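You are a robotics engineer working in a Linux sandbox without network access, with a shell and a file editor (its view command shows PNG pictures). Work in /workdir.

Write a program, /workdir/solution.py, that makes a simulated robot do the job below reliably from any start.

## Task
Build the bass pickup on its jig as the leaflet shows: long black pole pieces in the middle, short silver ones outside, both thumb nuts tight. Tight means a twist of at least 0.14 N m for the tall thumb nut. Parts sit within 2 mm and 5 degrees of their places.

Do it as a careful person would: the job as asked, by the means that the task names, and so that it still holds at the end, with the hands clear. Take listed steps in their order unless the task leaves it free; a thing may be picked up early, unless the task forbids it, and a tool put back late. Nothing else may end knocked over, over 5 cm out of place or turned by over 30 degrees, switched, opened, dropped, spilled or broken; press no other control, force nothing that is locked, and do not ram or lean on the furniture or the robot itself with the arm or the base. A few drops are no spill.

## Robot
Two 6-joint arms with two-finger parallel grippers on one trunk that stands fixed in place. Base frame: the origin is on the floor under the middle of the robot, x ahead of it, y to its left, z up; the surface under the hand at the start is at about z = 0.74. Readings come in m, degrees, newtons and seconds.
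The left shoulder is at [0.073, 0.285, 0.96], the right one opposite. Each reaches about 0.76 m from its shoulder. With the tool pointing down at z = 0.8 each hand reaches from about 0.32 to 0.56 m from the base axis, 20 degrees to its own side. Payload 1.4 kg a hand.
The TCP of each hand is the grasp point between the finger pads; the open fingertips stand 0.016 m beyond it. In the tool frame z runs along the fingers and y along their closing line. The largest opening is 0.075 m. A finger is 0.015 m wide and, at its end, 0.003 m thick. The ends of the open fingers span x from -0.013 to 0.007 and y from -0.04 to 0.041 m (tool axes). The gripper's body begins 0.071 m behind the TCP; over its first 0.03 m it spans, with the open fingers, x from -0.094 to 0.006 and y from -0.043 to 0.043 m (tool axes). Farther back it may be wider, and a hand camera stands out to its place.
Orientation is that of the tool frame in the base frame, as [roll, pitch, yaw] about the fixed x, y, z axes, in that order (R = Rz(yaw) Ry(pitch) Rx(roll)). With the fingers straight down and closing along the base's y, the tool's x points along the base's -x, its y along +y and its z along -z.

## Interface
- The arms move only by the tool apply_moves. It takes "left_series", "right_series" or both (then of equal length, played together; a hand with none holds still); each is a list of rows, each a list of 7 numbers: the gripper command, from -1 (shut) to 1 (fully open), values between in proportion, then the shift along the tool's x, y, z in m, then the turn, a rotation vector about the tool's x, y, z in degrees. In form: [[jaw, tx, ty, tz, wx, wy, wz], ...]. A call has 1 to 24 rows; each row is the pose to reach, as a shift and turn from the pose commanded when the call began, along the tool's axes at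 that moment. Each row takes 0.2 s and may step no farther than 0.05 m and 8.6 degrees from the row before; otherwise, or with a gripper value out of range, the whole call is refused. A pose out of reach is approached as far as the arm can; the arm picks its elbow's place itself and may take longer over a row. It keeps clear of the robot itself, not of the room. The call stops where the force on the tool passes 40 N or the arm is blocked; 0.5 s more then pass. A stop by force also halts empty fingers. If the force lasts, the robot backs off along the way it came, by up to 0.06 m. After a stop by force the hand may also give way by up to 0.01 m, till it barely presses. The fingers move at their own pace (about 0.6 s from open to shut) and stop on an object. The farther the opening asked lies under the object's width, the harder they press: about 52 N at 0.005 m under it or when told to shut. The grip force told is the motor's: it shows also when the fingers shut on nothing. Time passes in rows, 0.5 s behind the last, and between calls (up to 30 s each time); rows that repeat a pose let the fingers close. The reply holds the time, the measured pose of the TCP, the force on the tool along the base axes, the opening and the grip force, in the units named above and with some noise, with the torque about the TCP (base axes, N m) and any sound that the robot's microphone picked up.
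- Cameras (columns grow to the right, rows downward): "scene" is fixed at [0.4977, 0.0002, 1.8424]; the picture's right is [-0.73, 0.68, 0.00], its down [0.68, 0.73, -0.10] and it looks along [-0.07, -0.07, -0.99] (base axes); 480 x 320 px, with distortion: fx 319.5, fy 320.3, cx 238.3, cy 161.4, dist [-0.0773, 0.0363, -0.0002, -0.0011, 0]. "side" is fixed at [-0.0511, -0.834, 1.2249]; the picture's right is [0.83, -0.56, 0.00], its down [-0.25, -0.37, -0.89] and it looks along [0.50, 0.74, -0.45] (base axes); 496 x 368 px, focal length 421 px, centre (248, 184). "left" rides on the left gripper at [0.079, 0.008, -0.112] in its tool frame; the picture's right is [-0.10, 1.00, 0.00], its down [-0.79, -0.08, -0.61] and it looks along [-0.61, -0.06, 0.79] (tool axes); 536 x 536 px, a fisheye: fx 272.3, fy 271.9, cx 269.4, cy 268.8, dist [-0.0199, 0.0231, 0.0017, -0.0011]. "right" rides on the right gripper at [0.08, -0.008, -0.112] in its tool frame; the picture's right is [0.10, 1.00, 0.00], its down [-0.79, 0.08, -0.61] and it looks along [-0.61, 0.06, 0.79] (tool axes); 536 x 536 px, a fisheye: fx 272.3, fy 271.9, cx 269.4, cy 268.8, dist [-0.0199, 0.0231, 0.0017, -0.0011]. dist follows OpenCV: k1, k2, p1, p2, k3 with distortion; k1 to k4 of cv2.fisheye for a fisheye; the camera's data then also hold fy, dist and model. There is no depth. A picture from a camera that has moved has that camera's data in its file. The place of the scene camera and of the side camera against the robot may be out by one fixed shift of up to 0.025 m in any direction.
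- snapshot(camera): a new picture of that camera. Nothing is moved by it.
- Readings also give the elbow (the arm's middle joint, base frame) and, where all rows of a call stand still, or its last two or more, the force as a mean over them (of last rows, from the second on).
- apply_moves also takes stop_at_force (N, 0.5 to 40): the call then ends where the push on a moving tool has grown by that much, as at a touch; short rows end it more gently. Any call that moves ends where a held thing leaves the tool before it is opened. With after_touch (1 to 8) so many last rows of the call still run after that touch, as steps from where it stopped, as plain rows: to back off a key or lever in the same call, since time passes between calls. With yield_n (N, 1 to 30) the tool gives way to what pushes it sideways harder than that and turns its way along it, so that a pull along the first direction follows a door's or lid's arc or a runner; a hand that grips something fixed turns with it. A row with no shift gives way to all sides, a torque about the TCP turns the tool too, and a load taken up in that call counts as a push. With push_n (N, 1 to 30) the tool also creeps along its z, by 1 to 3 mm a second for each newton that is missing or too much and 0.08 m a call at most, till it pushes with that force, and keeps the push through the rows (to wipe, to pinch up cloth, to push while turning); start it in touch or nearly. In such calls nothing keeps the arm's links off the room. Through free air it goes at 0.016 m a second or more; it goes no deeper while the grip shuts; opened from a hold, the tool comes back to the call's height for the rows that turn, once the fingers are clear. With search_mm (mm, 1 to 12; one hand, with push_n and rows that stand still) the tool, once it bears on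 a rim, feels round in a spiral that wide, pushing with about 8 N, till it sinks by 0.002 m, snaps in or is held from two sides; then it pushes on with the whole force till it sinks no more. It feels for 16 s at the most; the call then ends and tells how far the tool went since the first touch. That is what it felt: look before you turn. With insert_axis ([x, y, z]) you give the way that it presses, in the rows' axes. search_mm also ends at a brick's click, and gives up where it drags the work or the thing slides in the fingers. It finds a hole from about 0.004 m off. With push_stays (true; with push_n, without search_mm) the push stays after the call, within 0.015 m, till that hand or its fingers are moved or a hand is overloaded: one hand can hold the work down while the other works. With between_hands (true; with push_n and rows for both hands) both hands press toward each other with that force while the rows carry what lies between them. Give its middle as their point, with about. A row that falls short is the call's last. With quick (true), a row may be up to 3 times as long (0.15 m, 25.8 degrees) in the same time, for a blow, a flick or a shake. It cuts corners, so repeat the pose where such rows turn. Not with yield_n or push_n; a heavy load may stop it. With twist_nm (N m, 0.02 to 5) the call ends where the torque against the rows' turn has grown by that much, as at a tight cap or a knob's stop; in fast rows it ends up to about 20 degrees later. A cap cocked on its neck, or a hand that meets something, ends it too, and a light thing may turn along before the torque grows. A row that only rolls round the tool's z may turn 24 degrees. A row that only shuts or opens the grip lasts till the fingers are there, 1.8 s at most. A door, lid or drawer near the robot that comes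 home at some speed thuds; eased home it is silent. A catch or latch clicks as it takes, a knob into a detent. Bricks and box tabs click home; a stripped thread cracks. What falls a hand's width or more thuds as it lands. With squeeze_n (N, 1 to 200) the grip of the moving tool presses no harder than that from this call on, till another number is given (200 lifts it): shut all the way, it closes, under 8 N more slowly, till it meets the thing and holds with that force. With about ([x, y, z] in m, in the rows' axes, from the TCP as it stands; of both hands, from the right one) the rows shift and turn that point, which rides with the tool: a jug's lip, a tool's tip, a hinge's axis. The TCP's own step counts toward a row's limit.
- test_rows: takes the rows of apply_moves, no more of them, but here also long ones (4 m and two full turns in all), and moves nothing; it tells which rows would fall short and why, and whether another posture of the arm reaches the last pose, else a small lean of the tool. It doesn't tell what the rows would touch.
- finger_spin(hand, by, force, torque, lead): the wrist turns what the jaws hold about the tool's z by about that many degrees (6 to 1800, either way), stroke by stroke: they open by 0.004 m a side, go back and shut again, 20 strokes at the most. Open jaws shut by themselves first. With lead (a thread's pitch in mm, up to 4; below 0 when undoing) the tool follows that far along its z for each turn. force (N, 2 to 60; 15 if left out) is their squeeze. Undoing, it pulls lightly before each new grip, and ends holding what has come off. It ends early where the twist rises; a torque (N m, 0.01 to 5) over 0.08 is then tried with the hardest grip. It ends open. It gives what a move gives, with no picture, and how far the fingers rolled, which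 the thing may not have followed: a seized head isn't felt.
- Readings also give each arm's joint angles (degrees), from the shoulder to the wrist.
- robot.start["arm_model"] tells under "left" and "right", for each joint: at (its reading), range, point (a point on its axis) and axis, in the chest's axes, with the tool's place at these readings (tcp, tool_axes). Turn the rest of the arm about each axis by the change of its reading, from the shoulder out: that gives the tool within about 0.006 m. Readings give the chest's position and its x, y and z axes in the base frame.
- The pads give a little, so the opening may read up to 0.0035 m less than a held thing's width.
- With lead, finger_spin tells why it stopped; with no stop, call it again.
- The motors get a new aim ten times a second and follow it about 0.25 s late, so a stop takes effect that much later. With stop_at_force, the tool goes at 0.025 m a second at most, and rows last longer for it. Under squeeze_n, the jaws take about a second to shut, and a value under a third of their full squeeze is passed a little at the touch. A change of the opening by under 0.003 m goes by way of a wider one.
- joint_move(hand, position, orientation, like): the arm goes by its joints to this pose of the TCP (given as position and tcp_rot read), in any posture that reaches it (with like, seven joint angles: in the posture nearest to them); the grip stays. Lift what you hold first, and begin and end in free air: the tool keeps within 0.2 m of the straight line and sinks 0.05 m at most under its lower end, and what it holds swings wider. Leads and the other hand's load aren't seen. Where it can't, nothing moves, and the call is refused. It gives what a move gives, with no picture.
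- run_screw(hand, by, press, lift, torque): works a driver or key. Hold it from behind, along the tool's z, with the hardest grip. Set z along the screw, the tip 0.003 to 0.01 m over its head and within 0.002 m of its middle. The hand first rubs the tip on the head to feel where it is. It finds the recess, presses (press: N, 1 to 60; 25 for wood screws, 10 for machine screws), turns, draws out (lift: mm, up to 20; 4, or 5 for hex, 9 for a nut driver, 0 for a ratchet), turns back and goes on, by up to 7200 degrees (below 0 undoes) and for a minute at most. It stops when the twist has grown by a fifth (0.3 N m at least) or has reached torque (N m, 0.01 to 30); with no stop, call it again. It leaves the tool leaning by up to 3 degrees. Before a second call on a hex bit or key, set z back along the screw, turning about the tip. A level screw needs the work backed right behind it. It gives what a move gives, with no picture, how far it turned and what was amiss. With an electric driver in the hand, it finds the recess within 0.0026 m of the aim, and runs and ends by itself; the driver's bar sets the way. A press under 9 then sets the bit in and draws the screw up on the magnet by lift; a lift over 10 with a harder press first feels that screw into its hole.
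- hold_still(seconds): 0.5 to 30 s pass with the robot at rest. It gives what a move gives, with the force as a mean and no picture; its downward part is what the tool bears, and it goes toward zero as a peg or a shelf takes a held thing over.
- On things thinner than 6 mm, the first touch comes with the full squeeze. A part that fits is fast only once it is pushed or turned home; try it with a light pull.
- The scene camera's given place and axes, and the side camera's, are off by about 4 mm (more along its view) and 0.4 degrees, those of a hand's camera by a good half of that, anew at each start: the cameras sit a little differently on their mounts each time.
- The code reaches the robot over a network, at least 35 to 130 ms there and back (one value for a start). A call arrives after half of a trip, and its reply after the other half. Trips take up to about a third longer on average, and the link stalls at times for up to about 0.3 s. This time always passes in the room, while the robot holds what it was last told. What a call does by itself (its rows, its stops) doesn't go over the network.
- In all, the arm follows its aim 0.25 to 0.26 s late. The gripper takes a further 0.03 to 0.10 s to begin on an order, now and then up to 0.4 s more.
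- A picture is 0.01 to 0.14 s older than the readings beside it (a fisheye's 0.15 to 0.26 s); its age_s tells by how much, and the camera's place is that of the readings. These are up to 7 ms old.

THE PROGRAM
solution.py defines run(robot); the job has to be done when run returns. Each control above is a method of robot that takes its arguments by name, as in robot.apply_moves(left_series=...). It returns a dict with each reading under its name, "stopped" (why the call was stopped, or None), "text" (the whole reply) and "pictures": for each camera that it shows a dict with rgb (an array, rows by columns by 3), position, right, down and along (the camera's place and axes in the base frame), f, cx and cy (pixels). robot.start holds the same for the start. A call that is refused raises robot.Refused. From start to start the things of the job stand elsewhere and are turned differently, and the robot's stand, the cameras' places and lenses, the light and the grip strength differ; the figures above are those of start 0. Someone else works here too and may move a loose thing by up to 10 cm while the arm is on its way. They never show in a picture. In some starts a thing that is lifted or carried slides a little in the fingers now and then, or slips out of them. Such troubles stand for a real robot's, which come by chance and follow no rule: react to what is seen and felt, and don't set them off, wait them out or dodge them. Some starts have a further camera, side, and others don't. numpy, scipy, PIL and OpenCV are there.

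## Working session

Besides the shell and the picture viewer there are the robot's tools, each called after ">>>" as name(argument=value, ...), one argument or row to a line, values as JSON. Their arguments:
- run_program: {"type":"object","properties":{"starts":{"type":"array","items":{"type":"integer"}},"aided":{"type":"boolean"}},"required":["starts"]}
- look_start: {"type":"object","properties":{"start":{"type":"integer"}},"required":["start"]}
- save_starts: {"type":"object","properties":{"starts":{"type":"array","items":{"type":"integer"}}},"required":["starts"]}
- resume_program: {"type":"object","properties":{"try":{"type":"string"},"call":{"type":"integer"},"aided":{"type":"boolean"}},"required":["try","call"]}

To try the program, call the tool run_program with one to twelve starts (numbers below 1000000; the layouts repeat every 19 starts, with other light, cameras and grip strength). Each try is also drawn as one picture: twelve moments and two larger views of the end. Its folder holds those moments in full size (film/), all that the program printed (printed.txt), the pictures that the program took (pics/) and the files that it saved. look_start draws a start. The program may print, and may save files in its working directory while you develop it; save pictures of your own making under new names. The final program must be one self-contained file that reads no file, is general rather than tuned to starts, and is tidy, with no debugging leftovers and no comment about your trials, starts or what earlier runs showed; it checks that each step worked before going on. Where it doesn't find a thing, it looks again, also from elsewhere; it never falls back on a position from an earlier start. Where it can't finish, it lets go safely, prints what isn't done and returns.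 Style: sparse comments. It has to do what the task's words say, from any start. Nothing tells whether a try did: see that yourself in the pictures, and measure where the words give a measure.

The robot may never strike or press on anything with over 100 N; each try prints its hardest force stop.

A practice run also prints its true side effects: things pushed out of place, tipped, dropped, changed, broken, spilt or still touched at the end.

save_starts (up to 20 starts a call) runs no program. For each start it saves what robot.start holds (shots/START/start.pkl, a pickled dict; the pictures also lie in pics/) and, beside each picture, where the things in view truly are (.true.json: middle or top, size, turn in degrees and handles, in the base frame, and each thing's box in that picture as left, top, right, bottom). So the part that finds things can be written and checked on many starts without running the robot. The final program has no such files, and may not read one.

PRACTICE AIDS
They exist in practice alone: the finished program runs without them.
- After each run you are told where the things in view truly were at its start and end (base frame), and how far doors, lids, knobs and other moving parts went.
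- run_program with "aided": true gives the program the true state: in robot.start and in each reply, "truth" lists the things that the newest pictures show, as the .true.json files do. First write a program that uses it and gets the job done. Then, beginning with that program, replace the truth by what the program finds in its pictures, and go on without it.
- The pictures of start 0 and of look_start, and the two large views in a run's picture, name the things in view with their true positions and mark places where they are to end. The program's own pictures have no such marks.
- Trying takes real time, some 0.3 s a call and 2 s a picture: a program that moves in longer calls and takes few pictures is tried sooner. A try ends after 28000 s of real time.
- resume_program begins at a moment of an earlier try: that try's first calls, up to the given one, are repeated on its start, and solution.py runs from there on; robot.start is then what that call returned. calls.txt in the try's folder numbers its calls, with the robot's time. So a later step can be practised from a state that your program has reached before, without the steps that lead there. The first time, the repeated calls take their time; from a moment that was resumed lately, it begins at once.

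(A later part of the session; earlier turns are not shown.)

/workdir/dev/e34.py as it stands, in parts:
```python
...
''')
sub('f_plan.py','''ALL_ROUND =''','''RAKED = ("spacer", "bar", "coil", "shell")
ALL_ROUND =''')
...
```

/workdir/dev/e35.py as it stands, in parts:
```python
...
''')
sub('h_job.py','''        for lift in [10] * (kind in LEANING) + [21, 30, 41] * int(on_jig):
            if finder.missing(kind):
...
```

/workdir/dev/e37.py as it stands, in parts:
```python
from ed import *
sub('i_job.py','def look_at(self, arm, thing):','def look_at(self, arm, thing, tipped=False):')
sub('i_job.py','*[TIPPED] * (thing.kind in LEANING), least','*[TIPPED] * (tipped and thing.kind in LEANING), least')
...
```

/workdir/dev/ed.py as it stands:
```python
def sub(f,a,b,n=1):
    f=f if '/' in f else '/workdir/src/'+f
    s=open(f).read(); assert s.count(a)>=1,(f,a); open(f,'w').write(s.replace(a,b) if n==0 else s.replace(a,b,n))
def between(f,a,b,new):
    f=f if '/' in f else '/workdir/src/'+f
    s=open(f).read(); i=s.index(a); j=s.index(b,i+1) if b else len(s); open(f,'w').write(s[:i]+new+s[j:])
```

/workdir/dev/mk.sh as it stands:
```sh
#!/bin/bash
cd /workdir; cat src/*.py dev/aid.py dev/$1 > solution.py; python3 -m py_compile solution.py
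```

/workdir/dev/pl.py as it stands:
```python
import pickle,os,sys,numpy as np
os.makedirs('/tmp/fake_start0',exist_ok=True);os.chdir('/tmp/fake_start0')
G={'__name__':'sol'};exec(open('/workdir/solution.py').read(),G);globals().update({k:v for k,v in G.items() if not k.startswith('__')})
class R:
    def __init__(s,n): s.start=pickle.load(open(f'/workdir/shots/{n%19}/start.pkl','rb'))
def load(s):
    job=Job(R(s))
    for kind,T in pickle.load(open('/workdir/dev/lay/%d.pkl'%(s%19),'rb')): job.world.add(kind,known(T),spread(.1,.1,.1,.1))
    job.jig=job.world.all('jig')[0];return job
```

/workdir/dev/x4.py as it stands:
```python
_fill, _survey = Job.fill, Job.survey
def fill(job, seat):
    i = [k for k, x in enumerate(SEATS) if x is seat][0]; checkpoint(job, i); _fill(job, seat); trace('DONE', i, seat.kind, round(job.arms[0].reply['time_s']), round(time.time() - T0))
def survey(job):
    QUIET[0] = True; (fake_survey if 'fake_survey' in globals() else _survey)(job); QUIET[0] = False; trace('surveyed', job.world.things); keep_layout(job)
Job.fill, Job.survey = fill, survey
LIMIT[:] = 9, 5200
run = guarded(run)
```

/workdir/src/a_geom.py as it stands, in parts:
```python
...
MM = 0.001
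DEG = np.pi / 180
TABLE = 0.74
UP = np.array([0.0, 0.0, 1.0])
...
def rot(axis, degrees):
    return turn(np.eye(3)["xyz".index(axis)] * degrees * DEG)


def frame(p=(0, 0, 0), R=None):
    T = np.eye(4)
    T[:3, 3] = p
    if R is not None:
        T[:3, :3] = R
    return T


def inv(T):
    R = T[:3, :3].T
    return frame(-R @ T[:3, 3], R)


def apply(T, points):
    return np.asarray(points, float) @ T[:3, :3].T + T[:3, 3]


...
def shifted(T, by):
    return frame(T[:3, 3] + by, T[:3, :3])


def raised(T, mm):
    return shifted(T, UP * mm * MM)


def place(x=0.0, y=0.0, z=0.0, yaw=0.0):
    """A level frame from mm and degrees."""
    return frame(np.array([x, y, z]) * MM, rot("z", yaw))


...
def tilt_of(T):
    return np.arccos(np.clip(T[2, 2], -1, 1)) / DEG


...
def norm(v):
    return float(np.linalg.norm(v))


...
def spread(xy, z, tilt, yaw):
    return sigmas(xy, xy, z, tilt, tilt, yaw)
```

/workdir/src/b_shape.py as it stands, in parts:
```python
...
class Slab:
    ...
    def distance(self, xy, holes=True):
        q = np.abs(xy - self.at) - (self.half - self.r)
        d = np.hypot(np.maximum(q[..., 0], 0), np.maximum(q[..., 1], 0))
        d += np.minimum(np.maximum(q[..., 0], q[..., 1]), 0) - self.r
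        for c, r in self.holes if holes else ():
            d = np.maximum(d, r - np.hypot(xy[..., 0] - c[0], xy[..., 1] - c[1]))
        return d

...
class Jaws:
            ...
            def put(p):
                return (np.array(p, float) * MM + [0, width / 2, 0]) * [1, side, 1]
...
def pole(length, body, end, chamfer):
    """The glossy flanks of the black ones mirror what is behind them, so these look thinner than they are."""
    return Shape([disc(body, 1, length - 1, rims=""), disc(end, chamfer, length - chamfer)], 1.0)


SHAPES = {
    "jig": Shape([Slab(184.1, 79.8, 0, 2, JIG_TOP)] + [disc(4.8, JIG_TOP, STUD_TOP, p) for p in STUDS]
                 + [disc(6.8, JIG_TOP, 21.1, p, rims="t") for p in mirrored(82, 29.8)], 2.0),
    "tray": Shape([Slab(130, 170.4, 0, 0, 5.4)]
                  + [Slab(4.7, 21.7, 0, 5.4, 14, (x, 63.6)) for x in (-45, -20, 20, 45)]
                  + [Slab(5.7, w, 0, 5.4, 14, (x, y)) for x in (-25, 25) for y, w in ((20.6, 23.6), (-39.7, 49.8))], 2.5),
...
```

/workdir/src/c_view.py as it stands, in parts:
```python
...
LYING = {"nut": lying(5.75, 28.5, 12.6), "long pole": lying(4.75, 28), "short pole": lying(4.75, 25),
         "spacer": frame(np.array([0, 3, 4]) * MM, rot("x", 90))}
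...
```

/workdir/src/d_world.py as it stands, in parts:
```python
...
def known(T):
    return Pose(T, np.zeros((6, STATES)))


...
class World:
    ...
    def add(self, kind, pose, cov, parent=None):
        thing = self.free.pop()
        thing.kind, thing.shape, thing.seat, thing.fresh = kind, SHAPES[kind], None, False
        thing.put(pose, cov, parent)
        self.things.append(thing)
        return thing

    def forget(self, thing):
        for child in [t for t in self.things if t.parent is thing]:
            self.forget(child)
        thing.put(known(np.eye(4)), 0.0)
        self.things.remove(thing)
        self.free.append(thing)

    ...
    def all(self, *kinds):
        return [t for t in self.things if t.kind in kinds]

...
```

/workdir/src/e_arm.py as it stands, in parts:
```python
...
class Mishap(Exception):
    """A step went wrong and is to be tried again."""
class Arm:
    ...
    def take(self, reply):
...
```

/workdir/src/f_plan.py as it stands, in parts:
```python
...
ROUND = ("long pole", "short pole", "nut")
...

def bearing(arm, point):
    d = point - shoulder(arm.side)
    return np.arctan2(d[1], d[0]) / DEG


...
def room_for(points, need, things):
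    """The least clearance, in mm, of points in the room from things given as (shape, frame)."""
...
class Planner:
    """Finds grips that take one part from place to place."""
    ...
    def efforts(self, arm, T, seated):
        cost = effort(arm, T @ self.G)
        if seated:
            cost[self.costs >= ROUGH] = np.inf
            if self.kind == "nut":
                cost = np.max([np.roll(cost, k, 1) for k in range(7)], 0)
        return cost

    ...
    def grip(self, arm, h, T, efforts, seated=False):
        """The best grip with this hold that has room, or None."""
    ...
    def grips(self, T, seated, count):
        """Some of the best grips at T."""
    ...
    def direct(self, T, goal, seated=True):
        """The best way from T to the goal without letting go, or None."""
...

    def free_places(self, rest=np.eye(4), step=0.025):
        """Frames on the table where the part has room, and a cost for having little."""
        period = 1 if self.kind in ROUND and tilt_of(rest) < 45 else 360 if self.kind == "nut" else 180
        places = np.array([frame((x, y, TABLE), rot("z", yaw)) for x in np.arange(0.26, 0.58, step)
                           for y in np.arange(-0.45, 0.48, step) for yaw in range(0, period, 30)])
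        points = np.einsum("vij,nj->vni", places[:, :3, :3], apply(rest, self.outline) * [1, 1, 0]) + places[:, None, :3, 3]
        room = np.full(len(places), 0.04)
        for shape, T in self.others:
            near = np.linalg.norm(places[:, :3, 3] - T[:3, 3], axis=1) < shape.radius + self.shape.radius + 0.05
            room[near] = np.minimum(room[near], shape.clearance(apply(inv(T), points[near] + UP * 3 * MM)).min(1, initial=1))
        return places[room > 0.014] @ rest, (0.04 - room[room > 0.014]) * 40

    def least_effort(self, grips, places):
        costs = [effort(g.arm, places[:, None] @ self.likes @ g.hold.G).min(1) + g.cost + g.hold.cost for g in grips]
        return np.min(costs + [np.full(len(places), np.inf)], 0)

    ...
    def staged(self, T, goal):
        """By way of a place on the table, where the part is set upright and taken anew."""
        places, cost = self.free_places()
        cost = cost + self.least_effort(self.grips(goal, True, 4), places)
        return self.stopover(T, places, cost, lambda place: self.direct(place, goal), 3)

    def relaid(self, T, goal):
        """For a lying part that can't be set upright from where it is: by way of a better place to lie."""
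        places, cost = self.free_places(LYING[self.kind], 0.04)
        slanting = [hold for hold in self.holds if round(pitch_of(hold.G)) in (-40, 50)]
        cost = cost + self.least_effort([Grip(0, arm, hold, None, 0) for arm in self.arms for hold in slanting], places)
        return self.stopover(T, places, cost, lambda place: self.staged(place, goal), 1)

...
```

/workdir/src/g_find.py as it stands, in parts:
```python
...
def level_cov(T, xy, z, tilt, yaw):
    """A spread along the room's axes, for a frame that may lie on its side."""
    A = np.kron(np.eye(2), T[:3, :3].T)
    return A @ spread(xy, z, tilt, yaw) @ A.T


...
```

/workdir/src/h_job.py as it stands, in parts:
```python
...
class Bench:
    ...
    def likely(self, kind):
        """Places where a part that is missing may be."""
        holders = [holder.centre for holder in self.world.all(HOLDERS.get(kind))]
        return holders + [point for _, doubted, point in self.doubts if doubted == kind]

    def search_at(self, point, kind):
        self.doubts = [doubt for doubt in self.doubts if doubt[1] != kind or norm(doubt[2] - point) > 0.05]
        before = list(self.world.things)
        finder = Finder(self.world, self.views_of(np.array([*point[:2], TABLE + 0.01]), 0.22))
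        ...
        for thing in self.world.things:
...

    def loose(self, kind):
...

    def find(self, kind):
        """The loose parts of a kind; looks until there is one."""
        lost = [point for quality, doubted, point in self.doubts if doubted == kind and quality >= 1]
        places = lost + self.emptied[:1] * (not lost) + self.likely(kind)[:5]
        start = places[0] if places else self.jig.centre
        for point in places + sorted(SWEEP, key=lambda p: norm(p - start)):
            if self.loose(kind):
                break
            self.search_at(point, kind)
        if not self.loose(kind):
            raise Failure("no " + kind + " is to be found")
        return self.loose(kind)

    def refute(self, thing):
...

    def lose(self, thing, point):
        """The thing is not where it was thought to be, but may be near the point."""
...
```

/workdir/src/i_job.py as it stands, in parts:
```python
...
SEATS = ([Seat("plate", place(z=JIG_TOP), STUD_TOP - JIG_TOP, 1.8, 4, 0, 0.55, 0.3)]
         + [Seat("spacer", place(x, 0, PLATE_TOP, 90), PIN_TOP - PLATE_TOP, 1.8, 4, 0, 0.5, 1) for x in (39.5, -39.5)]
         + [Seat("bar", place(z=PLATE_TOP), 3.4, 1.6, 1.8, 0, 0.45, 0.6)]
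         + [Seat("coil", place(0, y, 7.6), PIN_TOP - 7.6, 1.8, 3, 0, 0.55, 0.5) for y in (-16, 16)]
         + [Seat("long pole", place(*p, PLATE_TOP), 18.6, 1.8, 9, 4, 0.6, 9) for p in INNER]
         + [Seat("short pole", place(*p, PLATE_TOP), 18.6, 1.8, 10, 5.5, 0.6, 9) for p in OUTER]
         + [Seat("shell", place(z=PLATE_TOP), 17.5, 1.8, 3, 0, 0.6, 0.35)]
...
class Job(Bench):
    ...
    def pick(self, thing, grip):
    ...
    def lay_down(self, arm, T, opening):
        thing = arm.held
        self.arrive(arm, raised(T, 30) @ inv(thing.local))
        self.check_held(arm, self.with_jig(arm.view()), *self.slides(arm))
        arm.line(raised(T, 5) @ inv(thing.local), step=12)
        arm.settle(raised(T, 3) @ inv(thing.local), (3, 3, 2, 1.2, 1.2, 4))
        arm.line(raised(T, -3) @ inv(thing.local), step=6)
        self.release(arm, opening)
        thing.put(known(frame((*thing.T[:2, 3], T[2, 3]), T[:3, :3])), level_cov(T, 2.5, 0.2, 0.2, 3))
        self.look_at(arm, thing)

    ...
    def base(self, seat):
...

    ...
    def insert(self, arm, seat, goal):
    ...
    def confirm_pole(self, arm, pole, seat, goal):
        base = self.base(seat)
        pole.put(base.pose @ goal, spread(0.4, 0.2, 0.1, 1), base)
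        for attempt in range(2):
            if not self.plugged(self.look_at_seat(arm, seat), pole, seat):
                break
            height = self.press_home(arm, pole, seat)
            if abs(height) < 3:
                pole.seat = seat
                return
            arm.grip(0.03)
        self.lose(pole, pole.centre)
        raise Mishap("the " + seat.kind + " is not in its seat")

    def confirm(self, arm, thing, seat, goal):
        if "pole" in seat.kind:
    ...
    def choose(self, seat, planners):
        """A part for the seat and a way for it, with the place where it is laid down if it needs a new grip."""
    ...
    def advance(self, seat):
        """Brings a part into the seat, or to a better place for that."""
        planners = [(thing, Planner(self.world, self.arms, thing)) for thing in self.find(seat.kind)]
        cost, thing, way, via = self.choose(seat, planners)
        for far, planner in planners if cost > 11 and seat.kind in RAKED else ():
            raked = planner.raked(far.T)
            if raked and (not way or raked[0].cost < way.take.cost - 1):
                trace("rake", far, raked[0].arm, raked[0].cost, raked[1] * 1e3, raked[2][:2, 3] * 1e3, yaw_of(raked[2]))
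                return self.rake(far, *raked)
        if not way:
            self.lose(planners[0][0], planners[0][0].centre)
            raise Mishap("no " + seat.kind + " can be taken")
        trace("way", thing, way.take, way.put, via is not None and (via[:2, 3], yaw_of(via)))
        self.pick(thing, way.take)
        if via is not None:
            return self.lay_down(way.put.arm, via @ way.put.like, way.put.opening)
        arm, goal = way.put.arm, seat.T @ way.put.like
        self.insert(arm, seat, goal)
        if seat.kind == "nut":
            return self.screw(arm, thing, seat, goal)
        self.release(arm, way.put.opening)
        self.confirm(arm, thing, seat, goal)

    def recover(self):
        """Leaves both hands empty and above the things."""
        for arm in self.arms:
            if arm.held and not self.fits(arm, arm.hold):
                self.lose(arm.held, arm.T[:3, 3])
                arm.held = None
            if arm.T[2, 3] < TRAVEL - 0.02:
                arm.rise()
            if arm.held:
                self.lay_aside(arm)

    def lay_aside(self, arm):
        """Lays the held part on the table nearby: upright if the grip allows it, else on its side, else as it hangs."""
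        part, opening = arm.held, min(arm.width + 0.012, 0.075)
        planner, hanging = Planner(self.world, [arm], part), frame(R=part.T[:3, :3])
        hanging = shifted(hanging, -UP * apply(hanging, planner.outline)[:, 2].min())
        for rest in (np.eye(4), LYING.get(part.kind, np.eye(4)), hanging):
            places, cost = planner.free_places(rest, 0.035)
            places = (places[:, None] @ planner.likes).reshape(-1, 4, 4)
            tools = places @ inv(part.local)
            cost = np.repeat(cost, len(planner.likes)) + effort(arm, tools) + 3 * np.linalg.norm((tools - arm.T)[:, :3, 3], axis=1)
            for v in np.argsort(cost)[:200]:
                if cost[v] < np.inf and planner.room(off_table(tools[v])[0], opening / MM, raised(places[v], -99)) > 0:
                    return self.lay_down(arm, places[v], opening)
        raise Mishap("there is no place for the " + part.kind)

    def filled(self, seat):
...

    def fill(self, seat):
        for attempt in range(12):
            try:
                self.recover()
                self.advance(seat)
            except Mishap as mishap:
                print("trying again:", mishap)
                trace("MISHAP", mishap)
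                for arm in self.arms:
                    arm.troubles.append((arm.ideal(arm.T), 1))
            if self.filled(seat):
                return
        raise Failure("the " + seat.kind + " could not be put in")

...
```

```bash
cd /workdir/dev; cat > /tmp/e8.py <<'EOF'
import sys; sys.path.insert(0,'/workdir/dev')
from ed import *
sub('i_job.py','''                pole.seat = seat
                return
            arm.grip(0.03)
''','''                pole.seat = seat
                return
            if attempt and 3 < height < 10:
                pole.put(base.pose @ raised(goal, height), spread(0.4, 1, 1, 1))
                raise Mishap("the " + seat.kind + " sticks in its hole")
            arm.grip(0.03)
''')
EOF
python3 /tmp/e8.py; ./mk.sh x4.py; cat > p16.py <<'EOF'
from pl import *
import time
rng=np.random.default_rng(int(sys.argv[1]))
for trial in range(int(sys.argv[2])):
    s=int(rng.integers(19));job=load(s);W=job.world;kind=rng.choice(['long pole','long pole','short pole','nut','spacer'])
    if not W.all(kind) or not W.all('rack'): continue
    order=[x.kind for x in SEATS];i=max(k for k,x in enumerate(order) if x==kind)
    old=W.all(kind)[0].T.copy()
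    for t in list(W.things):
        if t.kind in order[:i+1]: W.forget(t)
    for x in SEATS[:i]:
        t=W.add(x.kind,known(job.jig.T@place(z=20*(x.kind not in('plate','nut')))@x.T),spread(.1,.1,.1,.1));t.seat=x
    for k in range(99):
        T=frame((*(old[:2,3]+rng.normal(size=2)*.025),TABLE),rot('z',rng.uniform(0,360)))@LYING[kind];on=''
        for h in W.all('rack','tray'):
            if h.shape.slabs[0].distance(apply(inv(h.T),apply(T,SHAPES[kind].middle))[:2],holes=False)<0: T=raised(T,h.shape.slabs[0].z1/MM);on=h.kind
        p=apply(T,SHAPES[kind].rims[::9,:3])+UP*MM
        if room_for(p,np.zeros(len(p)),[(t.shape,t.T) for t in W.things])>.3: break
    t=W.add(kind,known(T),spread(.1,.1,.1,.1));out=[];t0=time.time()
    for step in range(4):
        cost,_,way,via=job.choose(SEATS[i],[(t,Planner(W,job.arms,t))])
        if not way: out.append('NONE');break
        out.append('%s p%.0f c%.1f'%(way.take.arm.name[0],np.arctan2(-way.take.hold.G[2,0],-way.take.hold.G[2,2])/DEG,cost))
        if via is None: break
        t.put(known(via),0.0)
    print(s,kind,on,(T[:2,3]*1e3).round(),out,'%.0fs'%(time.time()-t0),flush=True)
EOF
(python3 p16.py 1 22 > /tmp/o1.txt 2>&1 &); python3 p16.py 2 22 > /tmp/o2.txt 2>&1; sleep 15; cat /tmp/o1.txt /tmp/o2.txt
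```

```text
Still running in the background as job /tmp/bash_jobs.1000/0777fccd12fc (pid 10291).
```

```bash
cat /tmp/o1.txt /tmp/o2.txt
```

```text
8 short pole rack [ 528. -260.] ['r p-75 c14.6', 'r p-40 c8.9', 'l p30 c1.6'] 45s
4 long pole rack [ 606. -233.] ['NONE'] 7s
12 short pole rack [ 550. -255.] ['r p-75 c15.3', 'r p55 c9.9', 'r p15 c0.5'] 57s
15 long pole rack [ 348. -126.] ['r p90 c12.5', 'r p-40 c7.9', 'r p20 c0.6'] 24s
18 long pole rack [ 388. -324.] ['NONE'] 42s
2 spacer  [426. 141.] ['NONE'] 98s
17 long pole rack [ 395. -220.] ['r p90 c11.9', 'r p-40 c7.6', 'r p15 c0.2'] 27s
8 nut  [ 601. -246.] ['r p105 c14.0', 'r p-35 c8.6', 'l p35 c2.2'] 8s
8 long pole rack [ 521. -300.] ['NONE'] 39s
8 nut  [ 593. -336.] ['r p-45 c9.5', 'l p35 c2.2'] 2s
6 spacer tray [441. 343.] ['NONE'] 26s
14 nut  [ 478. -187.] ['r p60 c8.4', 'l p15 c0.2'] 2s
9 long pole rack [348. -56.] ['r p55 c8.2', 'l p15 c0.4'] 8s
5 short pole rack [ 356. -233.] ['r p-90 c12.2', 'r p-40 c7.8', 'r p15 c0.5'] 20s
4 nut  [ 373. -410.] ['r p45 c7.4', 'r p25 c1.0'] 2s
13 nut  [ 561. -184.] ['r p90 c11.9', 'r p-35 c6.8', 'l p15 c0.4'] 5s
0 short pole rack [ 451. -340.] ['r p-90 c12.4', 'r p55 c8.0', 'r p20 c0.7'] 19s
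16 long pole rack [ 483. -213.] ['r p90 c12.1', 'r p-40 c7.6', 'l p15 c0.3'] 12s
12 nut  [ 387. -391.] ['r p60 c7.4', 'l p15 c0.4'] 1s
14 spacer tray [459. 389.] ['NONE'] 9s
9 long pole rack [383. -74.] ['r p90 c12.1', 'r p-40 c7.7', 'l p15 c0.4'] 29s
9 nut  [ 531. -202.] ['r p-35 c6.8', 'l p15 c0.4'] 1s
15 long pole rack [ 313. -128.] ['r p90 c12.5', 'r p-40 c7.9', 'r p20 c0.6'] 44s
6 nut  [493. -61.] ['r p105 c11.3', 'l p-35 c6.5', 'l p5 c0.0'] 15s
10 long pole rack [ 415. -195.] ['r p-75 c13.3', 'l p-40 c7.9', 'l p20 c0.6'] 28s
14 short pole rack [411. -86.] ['r p-90 c12.2', 'r p-40 c7.7', 'l p15 c0.4'] 22s
0 long pole rack [ 478. -333.] ['NONE'] 38s
4 short pole  [ 502. -277.] ['r p-75 c12.0', 'r p-40 c7.8', 'r p15 c0.5'] 44s
18 long pole rack [ 369. -278.] ['r p-90 c12.0', 'r p55 c7.6', 'r p15 c0.2'] 53s
11 nut  [ 462. -267.] ['r p-35 c7.1', 'l p20 c0.6'] 2s
8 spacer tray [549. 224.] ['NONE'] 56s
4 long pole  [ 625. -190.] ['r p-50 c15.6', 'r p-40 c7.6', 'r p15 c0.3'] 46s
5 spacer tray [401. 170.] ['NONE'] 33s
6 long pole rack [292. -74.] ['l p-40 c9.7', 'l p15 c0.2'] 9s
7 long pole rack [371.  51.] ['l p-90 c12.5', 'l p-40 c7.5', 'l p15 c0.2'] 21s
1 short pole rack [ 432. -244.] ['r p-90 c12.1', 'r p-40 c7.8', 'r p15 c0.5'] 58s
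10 long pole  [ 468. -203.] ['r p-75 c12.2', 'r p-40 c8.1', 'l p20 c0.6'] 18s
14 long pole rack [396. -50.] ['r p90 c12.1', 'r p-40 c7.6', 'l p15 c0.3'] 32s
9 long pole  [ 431. -114.] ['l p-40 c8.4', 'l p15 c0.4'] 9s
18 long pole rack [ 360. -326.] ['r p-90 c12.0', 'r p55 c7.6', 'r p15 c0.2'] 19s
18 long pole rack [ 367. -328.] ['NONE'] 29s
```

```bash
cd /workdir/dev; cat > /tmp/t.py <<'EOF'
import sys; sys.path.insert(0,'/workdir/dev')
from pl import *
import time
job=load(3);W=job.world
for t in list(W.things):
    if t.kind not in ('jig','leaflet'): W.forget(t)
W.add('plate',known(job.jig.T@SEATS[0].T),spread(.1,.1,.1,.1))
for yaw in (0,45,90):
    T=frame((.38,.3,TABLE),rot('z',yaw))@LYING['spacer'];t=W.add('spacer',known(T),spread(.1,.1,.1,.1));P=Planner(W,job.arms,t);arm=job.arms[0]
    E=P.efforts(arm,T,False)
    print(yaw,[(h.style.width,round(np.arctan2(-h.G[2,0],-h.G[2,2])/DEG),round(e,1),bool(P.grip(arm,i,T,E[i]))) for i,(h,e) in enumerate(zip(P.holds,E.min(1).tolist())) if e<np.inf])
    U=frame((.38,.3,TABLE),rot('z',yaw));E=P.efforts(arm,U,False)
    print('  up',[(round(np.arctan2(-h.G[2,0],-h.G[2,2])/DEG),round(e,1),bool(P.grip(arm,i,U,E[i]))) for i,(h,e) in enumerate(zip(P.holds,E.min(1).tolist())) if e<np.inf and h.style.width>40 and abs(h.G[2,0])>.5])
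    W.forget(t)
EOF
python3 /tmp/t.py
```

```text
0 [(48, -50, 1.1, True), (48, -45, 2.1, True), (48, 25, 4.0, False), (48, 30, 3.4, False), (48, 35, 2.9, False), (48, 40, 2.5, False), (48, 45, 2.0, False), (48, 50, 1.7, False), (48, 55, 1.3, True), (48, 60, 1.0, True), (48, 65, 0.7, True), (48, -105, 0.3, True), (48, -90, 0.0, True), (48, -75, 0.1, True), (48, 75, 0.3, True), (48, 90, 0.0, True), (48, 105, 0.1, True)]
  up [(-50, 2.5, False), (-45, 2.0, False), (-40, 1.7, False), (-35, 1.3, True), (-30, 1.0, True), (35, 0.7, True), (40, 1.1, True), (45, 1.9, True)]
45 [(48, -50, 1.0, True), (48, -45, 1.3, True), (48, -40, 1.7, True), (48, -35, 2.0, False), (48, -30, 2.5, False), (48, -25, 2.9, False), (48, 25, 4.8, False), (48, 30, 3.9, False), (48, 35, 3.3, False), (48, 40, 2.9, False), (48, 45, 2.5, False), (48, 50, 2.3, False), (48, 55, 1.6, True), (48, 60, 1.1, True), (48, 65, 0.7, True), (48, -105, 0.3, True), (48, -90, 0.0, True), (48, -75, 0.1, True), (48, 75, 0.3, True), (48, 90, 0.0, True), (48, 105, 0.1, True)]
  up [(-50, 3.0, False), (-45, 2.7, False), (-40, 2.5, False), (-35, 1.5, True), (-30, 1.1, True), (35, 0.7, True), (40, 1.0, True), (45, 1.3, True), (50, 1.7, True), (55, 2.0, False), (60, 2.5, False), (65, 2.9, False)]
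90 [(48, -50, 1.0, True), (48, -45, 1.3, True), (48, -40, 1.7, True), (48, -35, 2.4, False), (48, 60, 2.2, True), (48, 65, 1.0, True), (48, -105, 0.3, True), (48, -90, 0.0, True), (48, -75, 0.1, True), (48, 75, 0.3, True), (48, 90, 0.0, True), (48, 105, 0.1, True)]
  up [(-30, 2.0, True), (35, 0.7, True), (40, 1.0, True), (45, 1.3, True), (50, 1.7, True), (55, 2.4, False)]
```

```bash
cd /workdir/dev; cat > /tmp/e9.py <<'EOF'
import sys; sys.path.insert(0,'/workdir/dev')
from ed import *
sub('f_plan.py','''        places, cost = self.free_places()
        cost = cost + self.least_effort(self.grips(goal, True, 4), places)
''','''        places, cost = self.free_places(place(z=4 * (self.kind == "spacer" and tilt_of(T) > 45)))
        cost = cost + self.least_effort(self.grips(goal, True, 4), places)
''')
sub('f_plan.py','lambda place: self.direct(place, goal)','lambda U: self.direct(U, goal)')
sub('f_plan.py','lambda place: self.staged(place, goal)','lambda U: self.staged(U, goal)')
sub('f_plan.py','def free_places(self, rest=np.eye(4), step=0.025)','def free_places(self, rest, step=0.025)')
sub('f_plan.py','''def bearing(arm''','''def resting(shape, T, floor=TABLE):
    """The frame, moved straight down till the shape touches the floor."""
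    return shifted(T, UP * (floor - apply(T, shape.rims[:, :3])[:, 2].min()))


def bearing(arm''')
sub('i_job.py','''        thing.put(known(frame((*thing.T[:2, 3], T[2, 3]), T[:3, :3])), level_cov(T, 2.5, 0.2, 0.2, 3))
''','''        T = frame((*thing.T[:2, 3], T[2, 3]), T[:3, :3])
        thing.put(known(T if thing.kind in ROUND else resting(thing.shape, T)), level_cov(T, 2.5, 0.2, 0.2, 3))
''')
sub('i_job.py','''        planner, hanging = Planner(self.world, [arm], part), frame(R=part.T[:3, :3])
        hanging = shifted(hanging, -UP * apply(hanging, planner.outline)[:, 2].min())
        for rest in (np.eye(4), LYING.get(part.kind, np.eye(4)), hanging):
''','''        planner = Planner(self.world, [arm], part)
        for rest in (np.eye(4), LYING.get(part.kind, np.eye(4)), resting(part.shape, frame(R=part.T[:3, :3]), 0)):
''')
sub('i_job.py','''        if not way:
            self.lose(planners[0][0], planners[0][0].centre)
            raise Mishap("no " + seat.kind + " can be taken")
''','''        if not way:
            return self.make_room(planners[0][0])
''')
sub('i_job.py','''    def recover(self):''','''    def make_room(self, thing):
        """Sets a pole aside that stands in the way of the fingers."""
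        for pole in sorted(self.loose("short pole"), key=lambda pole: norm(pole.centre - thing.centre)):
            if pole is not thing and "pole" in thing.kind and norm(pole.centre - thing.centre) < 0.04:
                seat = next(seat for seat in SEATS if seat.kind == pole.kind and not self.filled(seat))
                staged = Planner(self.world, self.arms, pole).staged(pole.T, raised(self.base(seat).T @ seat.T, seat.low))
                if staged:
                    return self.move(pole, *staged[1:])
        self.refute(thing)
        raise Mishap("no " + thing.kind + " can be taken")

    def move(self, thing, way, T):
        self.pick(thing, way.take)
        self.lay_down(way.put.arm, T @ way.put.like, way.put.opening)

    def recover(self):''')
sub('i_job.py','''        self.pick(thing, way.take)
        if via is not None:
            return self.lay_down(way.put.arm, via @ way.put.like, way.put.opening)
''','''        if via is not None:
            return self.move(thing, way, via)
        self.pick(thing, way.take)
''')
EOF
python3 /tmp/e9.py; ./mk.sh x4.py; sed -i "s/kind=rng.choice(\[.*\])$/kind=rng.choice(sys.argv[3].split(','))/" p16.py; (timeout 200 python3 p16.py 3 5 spacer > /tmp/o1.txt 2>&1 &); timeout 200 python3 p16.py 4 5 spacer > /tmp/o2.txt 2>&1; cat /tmp/o1.txt /tmp/o2.txt
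```

```text
15 spacer tray [506. 232.] ['l p-90 c14.6', 'l p55 c9.1', 'r p15 c0.8'] 22s
1 spacer tray [398. 205.] ['l p-90 c13.7', 'l p55 c8.9', 'r p10 c0.6'] 9s
17 spacer tray [461. 170.] ['NONE'] 1s
5 spacer tray [317. 185.] ['l p-90 c12.9', 'l p55 c8.9', 'r p10 c0.6'] 6s
4 spacer  [394. 252.] ['NONE'] 2s
13 spacer  [478. 310.] ['l p105 c13.8', 'l p55 c9.6', 'l p25 c1.3'] 11s
17 spacer tray [441. 115.] ['l p-90 c13.6', 'l p55 c8.8', 'r p10 c0.5'] 30s
6 spacer  [414. 389.] ['NONE'] 11s
17 spacer tray [423. 140.] ['NONE'] 1s
1 spacer tray [440. 153.] ['l p90 c13.7', 'l p55 c8.9', 'r p10 c0.6'] 5s
```

```bash
cd /workdir/dev; cat > /tmp/e10.py <<'EOF'
import sys; sys.path.insert(0,'/workdir/dev')
from ed import *
between('h_job.py','''        lost = [point for quality''','''        start = places[0]''','''        lost = [point for quality, doubted, point in self.doubts if doubted == kind and quality >= 1]
        for point in lost[:1]:
            self.search_at(point, kind)
            self.doubts.insert(0, (0.9, kind, point))
        places = lost[1:] + self.emptied[:1] * (not lost and kind not in ROUND) + self.likely(kind)[:5]
''')
sub('h_job.py','''        start = places[0] if places else self.jig.centre
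''','''        start = (lost + places + [self.jig.centre])[0]
''')
sub('h_job.py','''        """The loose parts of a kind; looks until there is one."""''','''        """The loose parts of a kind. Looks for one that was just lost, and goes on looking until there is one."""''')
sub('i_job.py','for attempt in range(12):','for attempt in range(15):')
EOF
python3 /tmp/e10.py; ./mk.sh x4.py; awk '$1>=160 && $1<=250' ../runs/023_start7/dbg.txt | grep -v " aim " | cut -c1-130 | head -50; python3 ov2.py 7:167,168,207,208 -b 120,90,420,390 -z 1.25 -c 4
```

```text
 160 lowered [-0.75  0.37  0.74  0.02 -0.33  0.35]
 163    see 163 l jig:0.67(0.8,0.1) plate:0.53(0.1,0.0) spacer:0.64(1.3,0.1) spacer:0.68(2.3,0.0) bar:0.50(0.4,0.3) bar:0.70(2.7,0
 163 sits bar [0.5 0.7] [ 1.87 -0.06 -1.98] [ 2.1   0.65 -1.56]
 163    see 163 l bar:0.51(0.4,0.4)
 163 DONE 3 bar 269 850
 163 checkpoint
 164 way coil(211,324,0.0,173,0.1) <left w21@0 p0 y180 o35 c1.5> <left w21@0 p0 y0 o35 c0.2> False
 168    see 166 l coil:0.26(0.9,0.1)
 168    see 168 l coil:0.01(0.0,0.0)
 168 MISHAP the coil is not where it was
 169 way coil(715,473,-1.3,9,1.3) <left w21@0 p50 y0 o35 c4.6> <left w21@0 p50 y180 o35 c1.8> False
 173    see 171 l coil:0.58(0.6,0.3)
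 175    see 173 l coil:0.59(1.1,0.2)
 177    see 175 l coil:0.55(0.4,0.0)
 177    see 177 l coil:0.56(1.1,0.1)
 177 grasp [ 1.19  0.07 -0.23 -0.49 -0.35 -0.26]
 178 width 19.7
 182    see 180 l coil:0.51(0.5,0.3)
 184    see 182 l jig:0.51(1.3,0.2) plate:0.52(0.2,0.1) spacer:0.61(0.4,0.0) spacer:0.35(0.4,0.0) coil:0.43(0.0,0.0)
 184    see 184 l jig:0.46(0.3,0.1) plate:0.51(0.0,0.0) spacer:0.56(0.5,0.0) spacer:0.31(1.1,0.0) coil:0.50(0.1,0.1)
 186    see 186 l jig:0.42(0.3,0.1) plate:0.47(0.1,0.0) spacer:0.53(0.5,0.0) spacer:0.28(1.0,0.0) coil:0.45(0.1,0.0)
 188    see 188 l jig:0.42(0.5,0.1) plate:0.49(0.1,0.0) spacer:0.56(0.2,0.0) spacer:0.28(1.4,0.0) coil:0.43(0.0,0.0)
 190    see 190 l jig:0.43(0.3,0.0) plate:0.49(0.1,0.0) spacer:0.58(0.4,0.0) spacer:0.27(1.1,0.0) coil:0.48(0.1,0.0)
 192    see 192 l jig:0.45(0.6,0.1) plate:0.50(0.1,0.0) spacer:0.58(0.4,0.0) spacer:0.28(0.8,0.0) coil:0.45(0.0,0.0)
 195    see 195 l jig:0.43(0.8,0.1) plate:0.41(0.2,0.1) spacer:0.55(1.6,0.0) spacer:0.30(0.8,0.0) coil:0.48(0.1,0.0)
 195 tap [-0.61  0.1  -5.48  0.84 -0.38 -0.23] True
 196 lowered [-0.23  0.67  0.88  0.05 -0.33  0.18]
 199    see 199 l jig:0.50(0.8,0.2) plate:0.45(0.1,0.1) spacer:0.62(0.4,0.0) spacer:0.39(0.6,0.0) coil:0.58(0.8,0.4) coil:0.59(0.9
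 199 sits coil [0.58 0.59] [ 0.43  0.32 -0.16] [0.63 1.11 0.33]
 199    see 199 l coil:0.58(0.8,0.3)
 199 DONE 4 coil 322 953
 199 checkpoint
 200 search_at [0.21 0.32 0.75] coil
 204   found coil(212,324,0.0,173,0.1) 0.52 -0.69808495 -0.0058422983
 204 way coil(212,324,0.0,173,0.1) <left w21@0 p5 y180 o35 c2.2> <left w21@0 p5 y180 o26 c0.4> False
 208    see 206 l coil:0.19(0.2,0.0)
 208    see 208 l coil:0.01(0.1,0.0)
 208 MISHAP the coil is not where it was
 209 search_at [0.21 0.32 0.75] coil
 210   ! apply_moves None ["left hand out of reach, approached as far as the arm can: row 1 (row 1: the arm would meet the robot's
 213   ! apply_moves None ["left hand out of reach, approached as far as the arm can: row 1 (row 1: the arm would meet the robot's
 215 search_at [0.21 0.32 0.75] coil
 216   ! apply_moves None ["left hand out of reach, approached as far as the arm can: row 1 (row 1: the arm would meet the robot's
 219   ! apply_moves None ["left hand out of reach, approached as far as the arm can: row 1 (row 1: the arm would meet the robot's
 221 search_at [0.29 0.34 0.74] coil
 225   found coil(210,324,0.3,173,0.9) 0.56 -0.9049128 0.0707725
 225 way coil(210,324,0.3,173,0.9) <left w21@0 p-30 y180 o35 c2.2> <left w21@0 p-30 y0 o26 c1.4> False
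 229    see 227 l coil:0.57(0.5,0.2)
 231    see 229 l coil:0.55(0.2,0.1)
 238    see 231 l coil:0.51(0.3,0.1)
```

View /workdir/v/a.png

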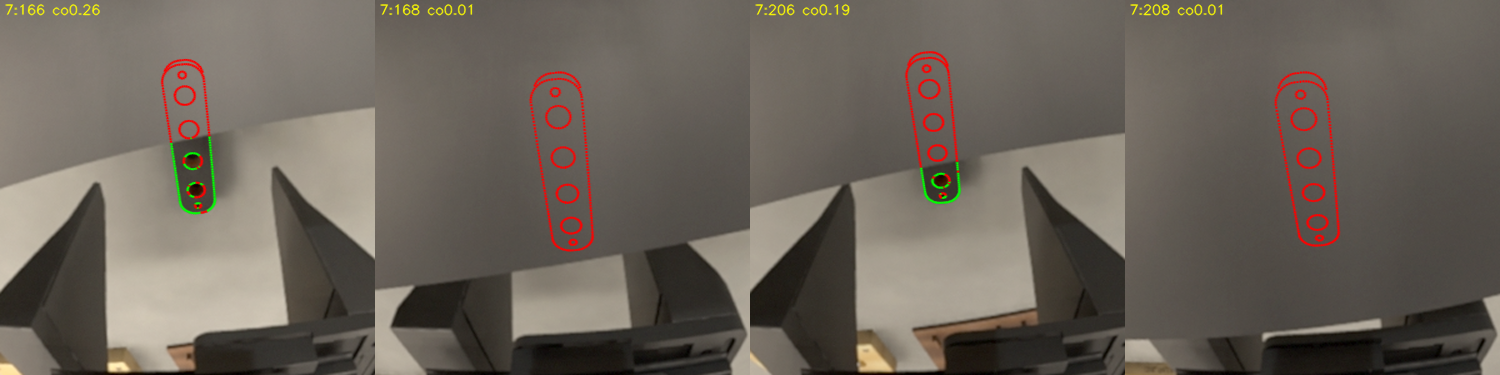

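```bash
cd /workdir/dev; cat > /tmp/e11.py <<'EOF'
import sys; sys.path.insert(0,'/workdir/dev')
from ed import *
between('e_arm.py','HAND_CORNERS =','SUBSETS','''HAND_CORNERS = np.array([*itertools.product((-94, 6), (-45, 45), (-60, -110)), *itertools.product([6], (-40, 40), [15]),
                         *itertools.product([90], (-45, 45), [-112])]) * MM
''')
EOF
python3 /tmp/e11.py
cat > mk_final.sh <<'EOF'
#!/bin/bash
cd /workdir; cat src/*.py | grep -vE '^ *trace\(' > solution.py; python3 -m py_compile solution.py; grep -n "trace" solution.py; python3 -m pyflakes solution.py 2>/dev/null; wc solution.py
EOF
chmod +x mk_final.sh; ./mk_final.sh; ./mk.sh x4.py; (python3 fake.py 7 > /tmp/o1.txt 2>&1 &); python3 fake.py 8 > /tmp/o2.txt 2>&1; sleep 10; cat /tmp/o1.txt /tmp/o2.txt; grep -hE "MISHAP|way coil|rake " /tmp/fake_start{7,8}/dbg.txt | cut -c1-150
```

```text
  2273  14015 110226 solution.py
the pickup is built and both nuts are tight
7 time 1240 calls 649 pics 258
giving up: no bar is to be found
not done: bar, coil, coil, long pole, long pole, long pole, long pole, short pole, short pole, short pole, short pole, shell, nut, nut
8 time 348 calls 149 pics 102
 162 way coil(211,324,0.0,173,0.1) <left w21@0 p-30 y180 o35 c2.7> <left w21@0 p-30 y0 o35 c1.2> False
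 201 way coil(713,474,-2.5,9,1.3) <left w21@0 p50 y0 o35 c3.4> <left w21@0 p50 y180 o26 c2.4> False
```

```bash
cd /workdir/dev; sed -i 's/LIMIT\[:\] = 9, 5200/LIMIT[:] = 8, 6200/' x4.py; ./mk.sh x4.py; cp -r ../src ../src_024
```

```text
(no output)
```

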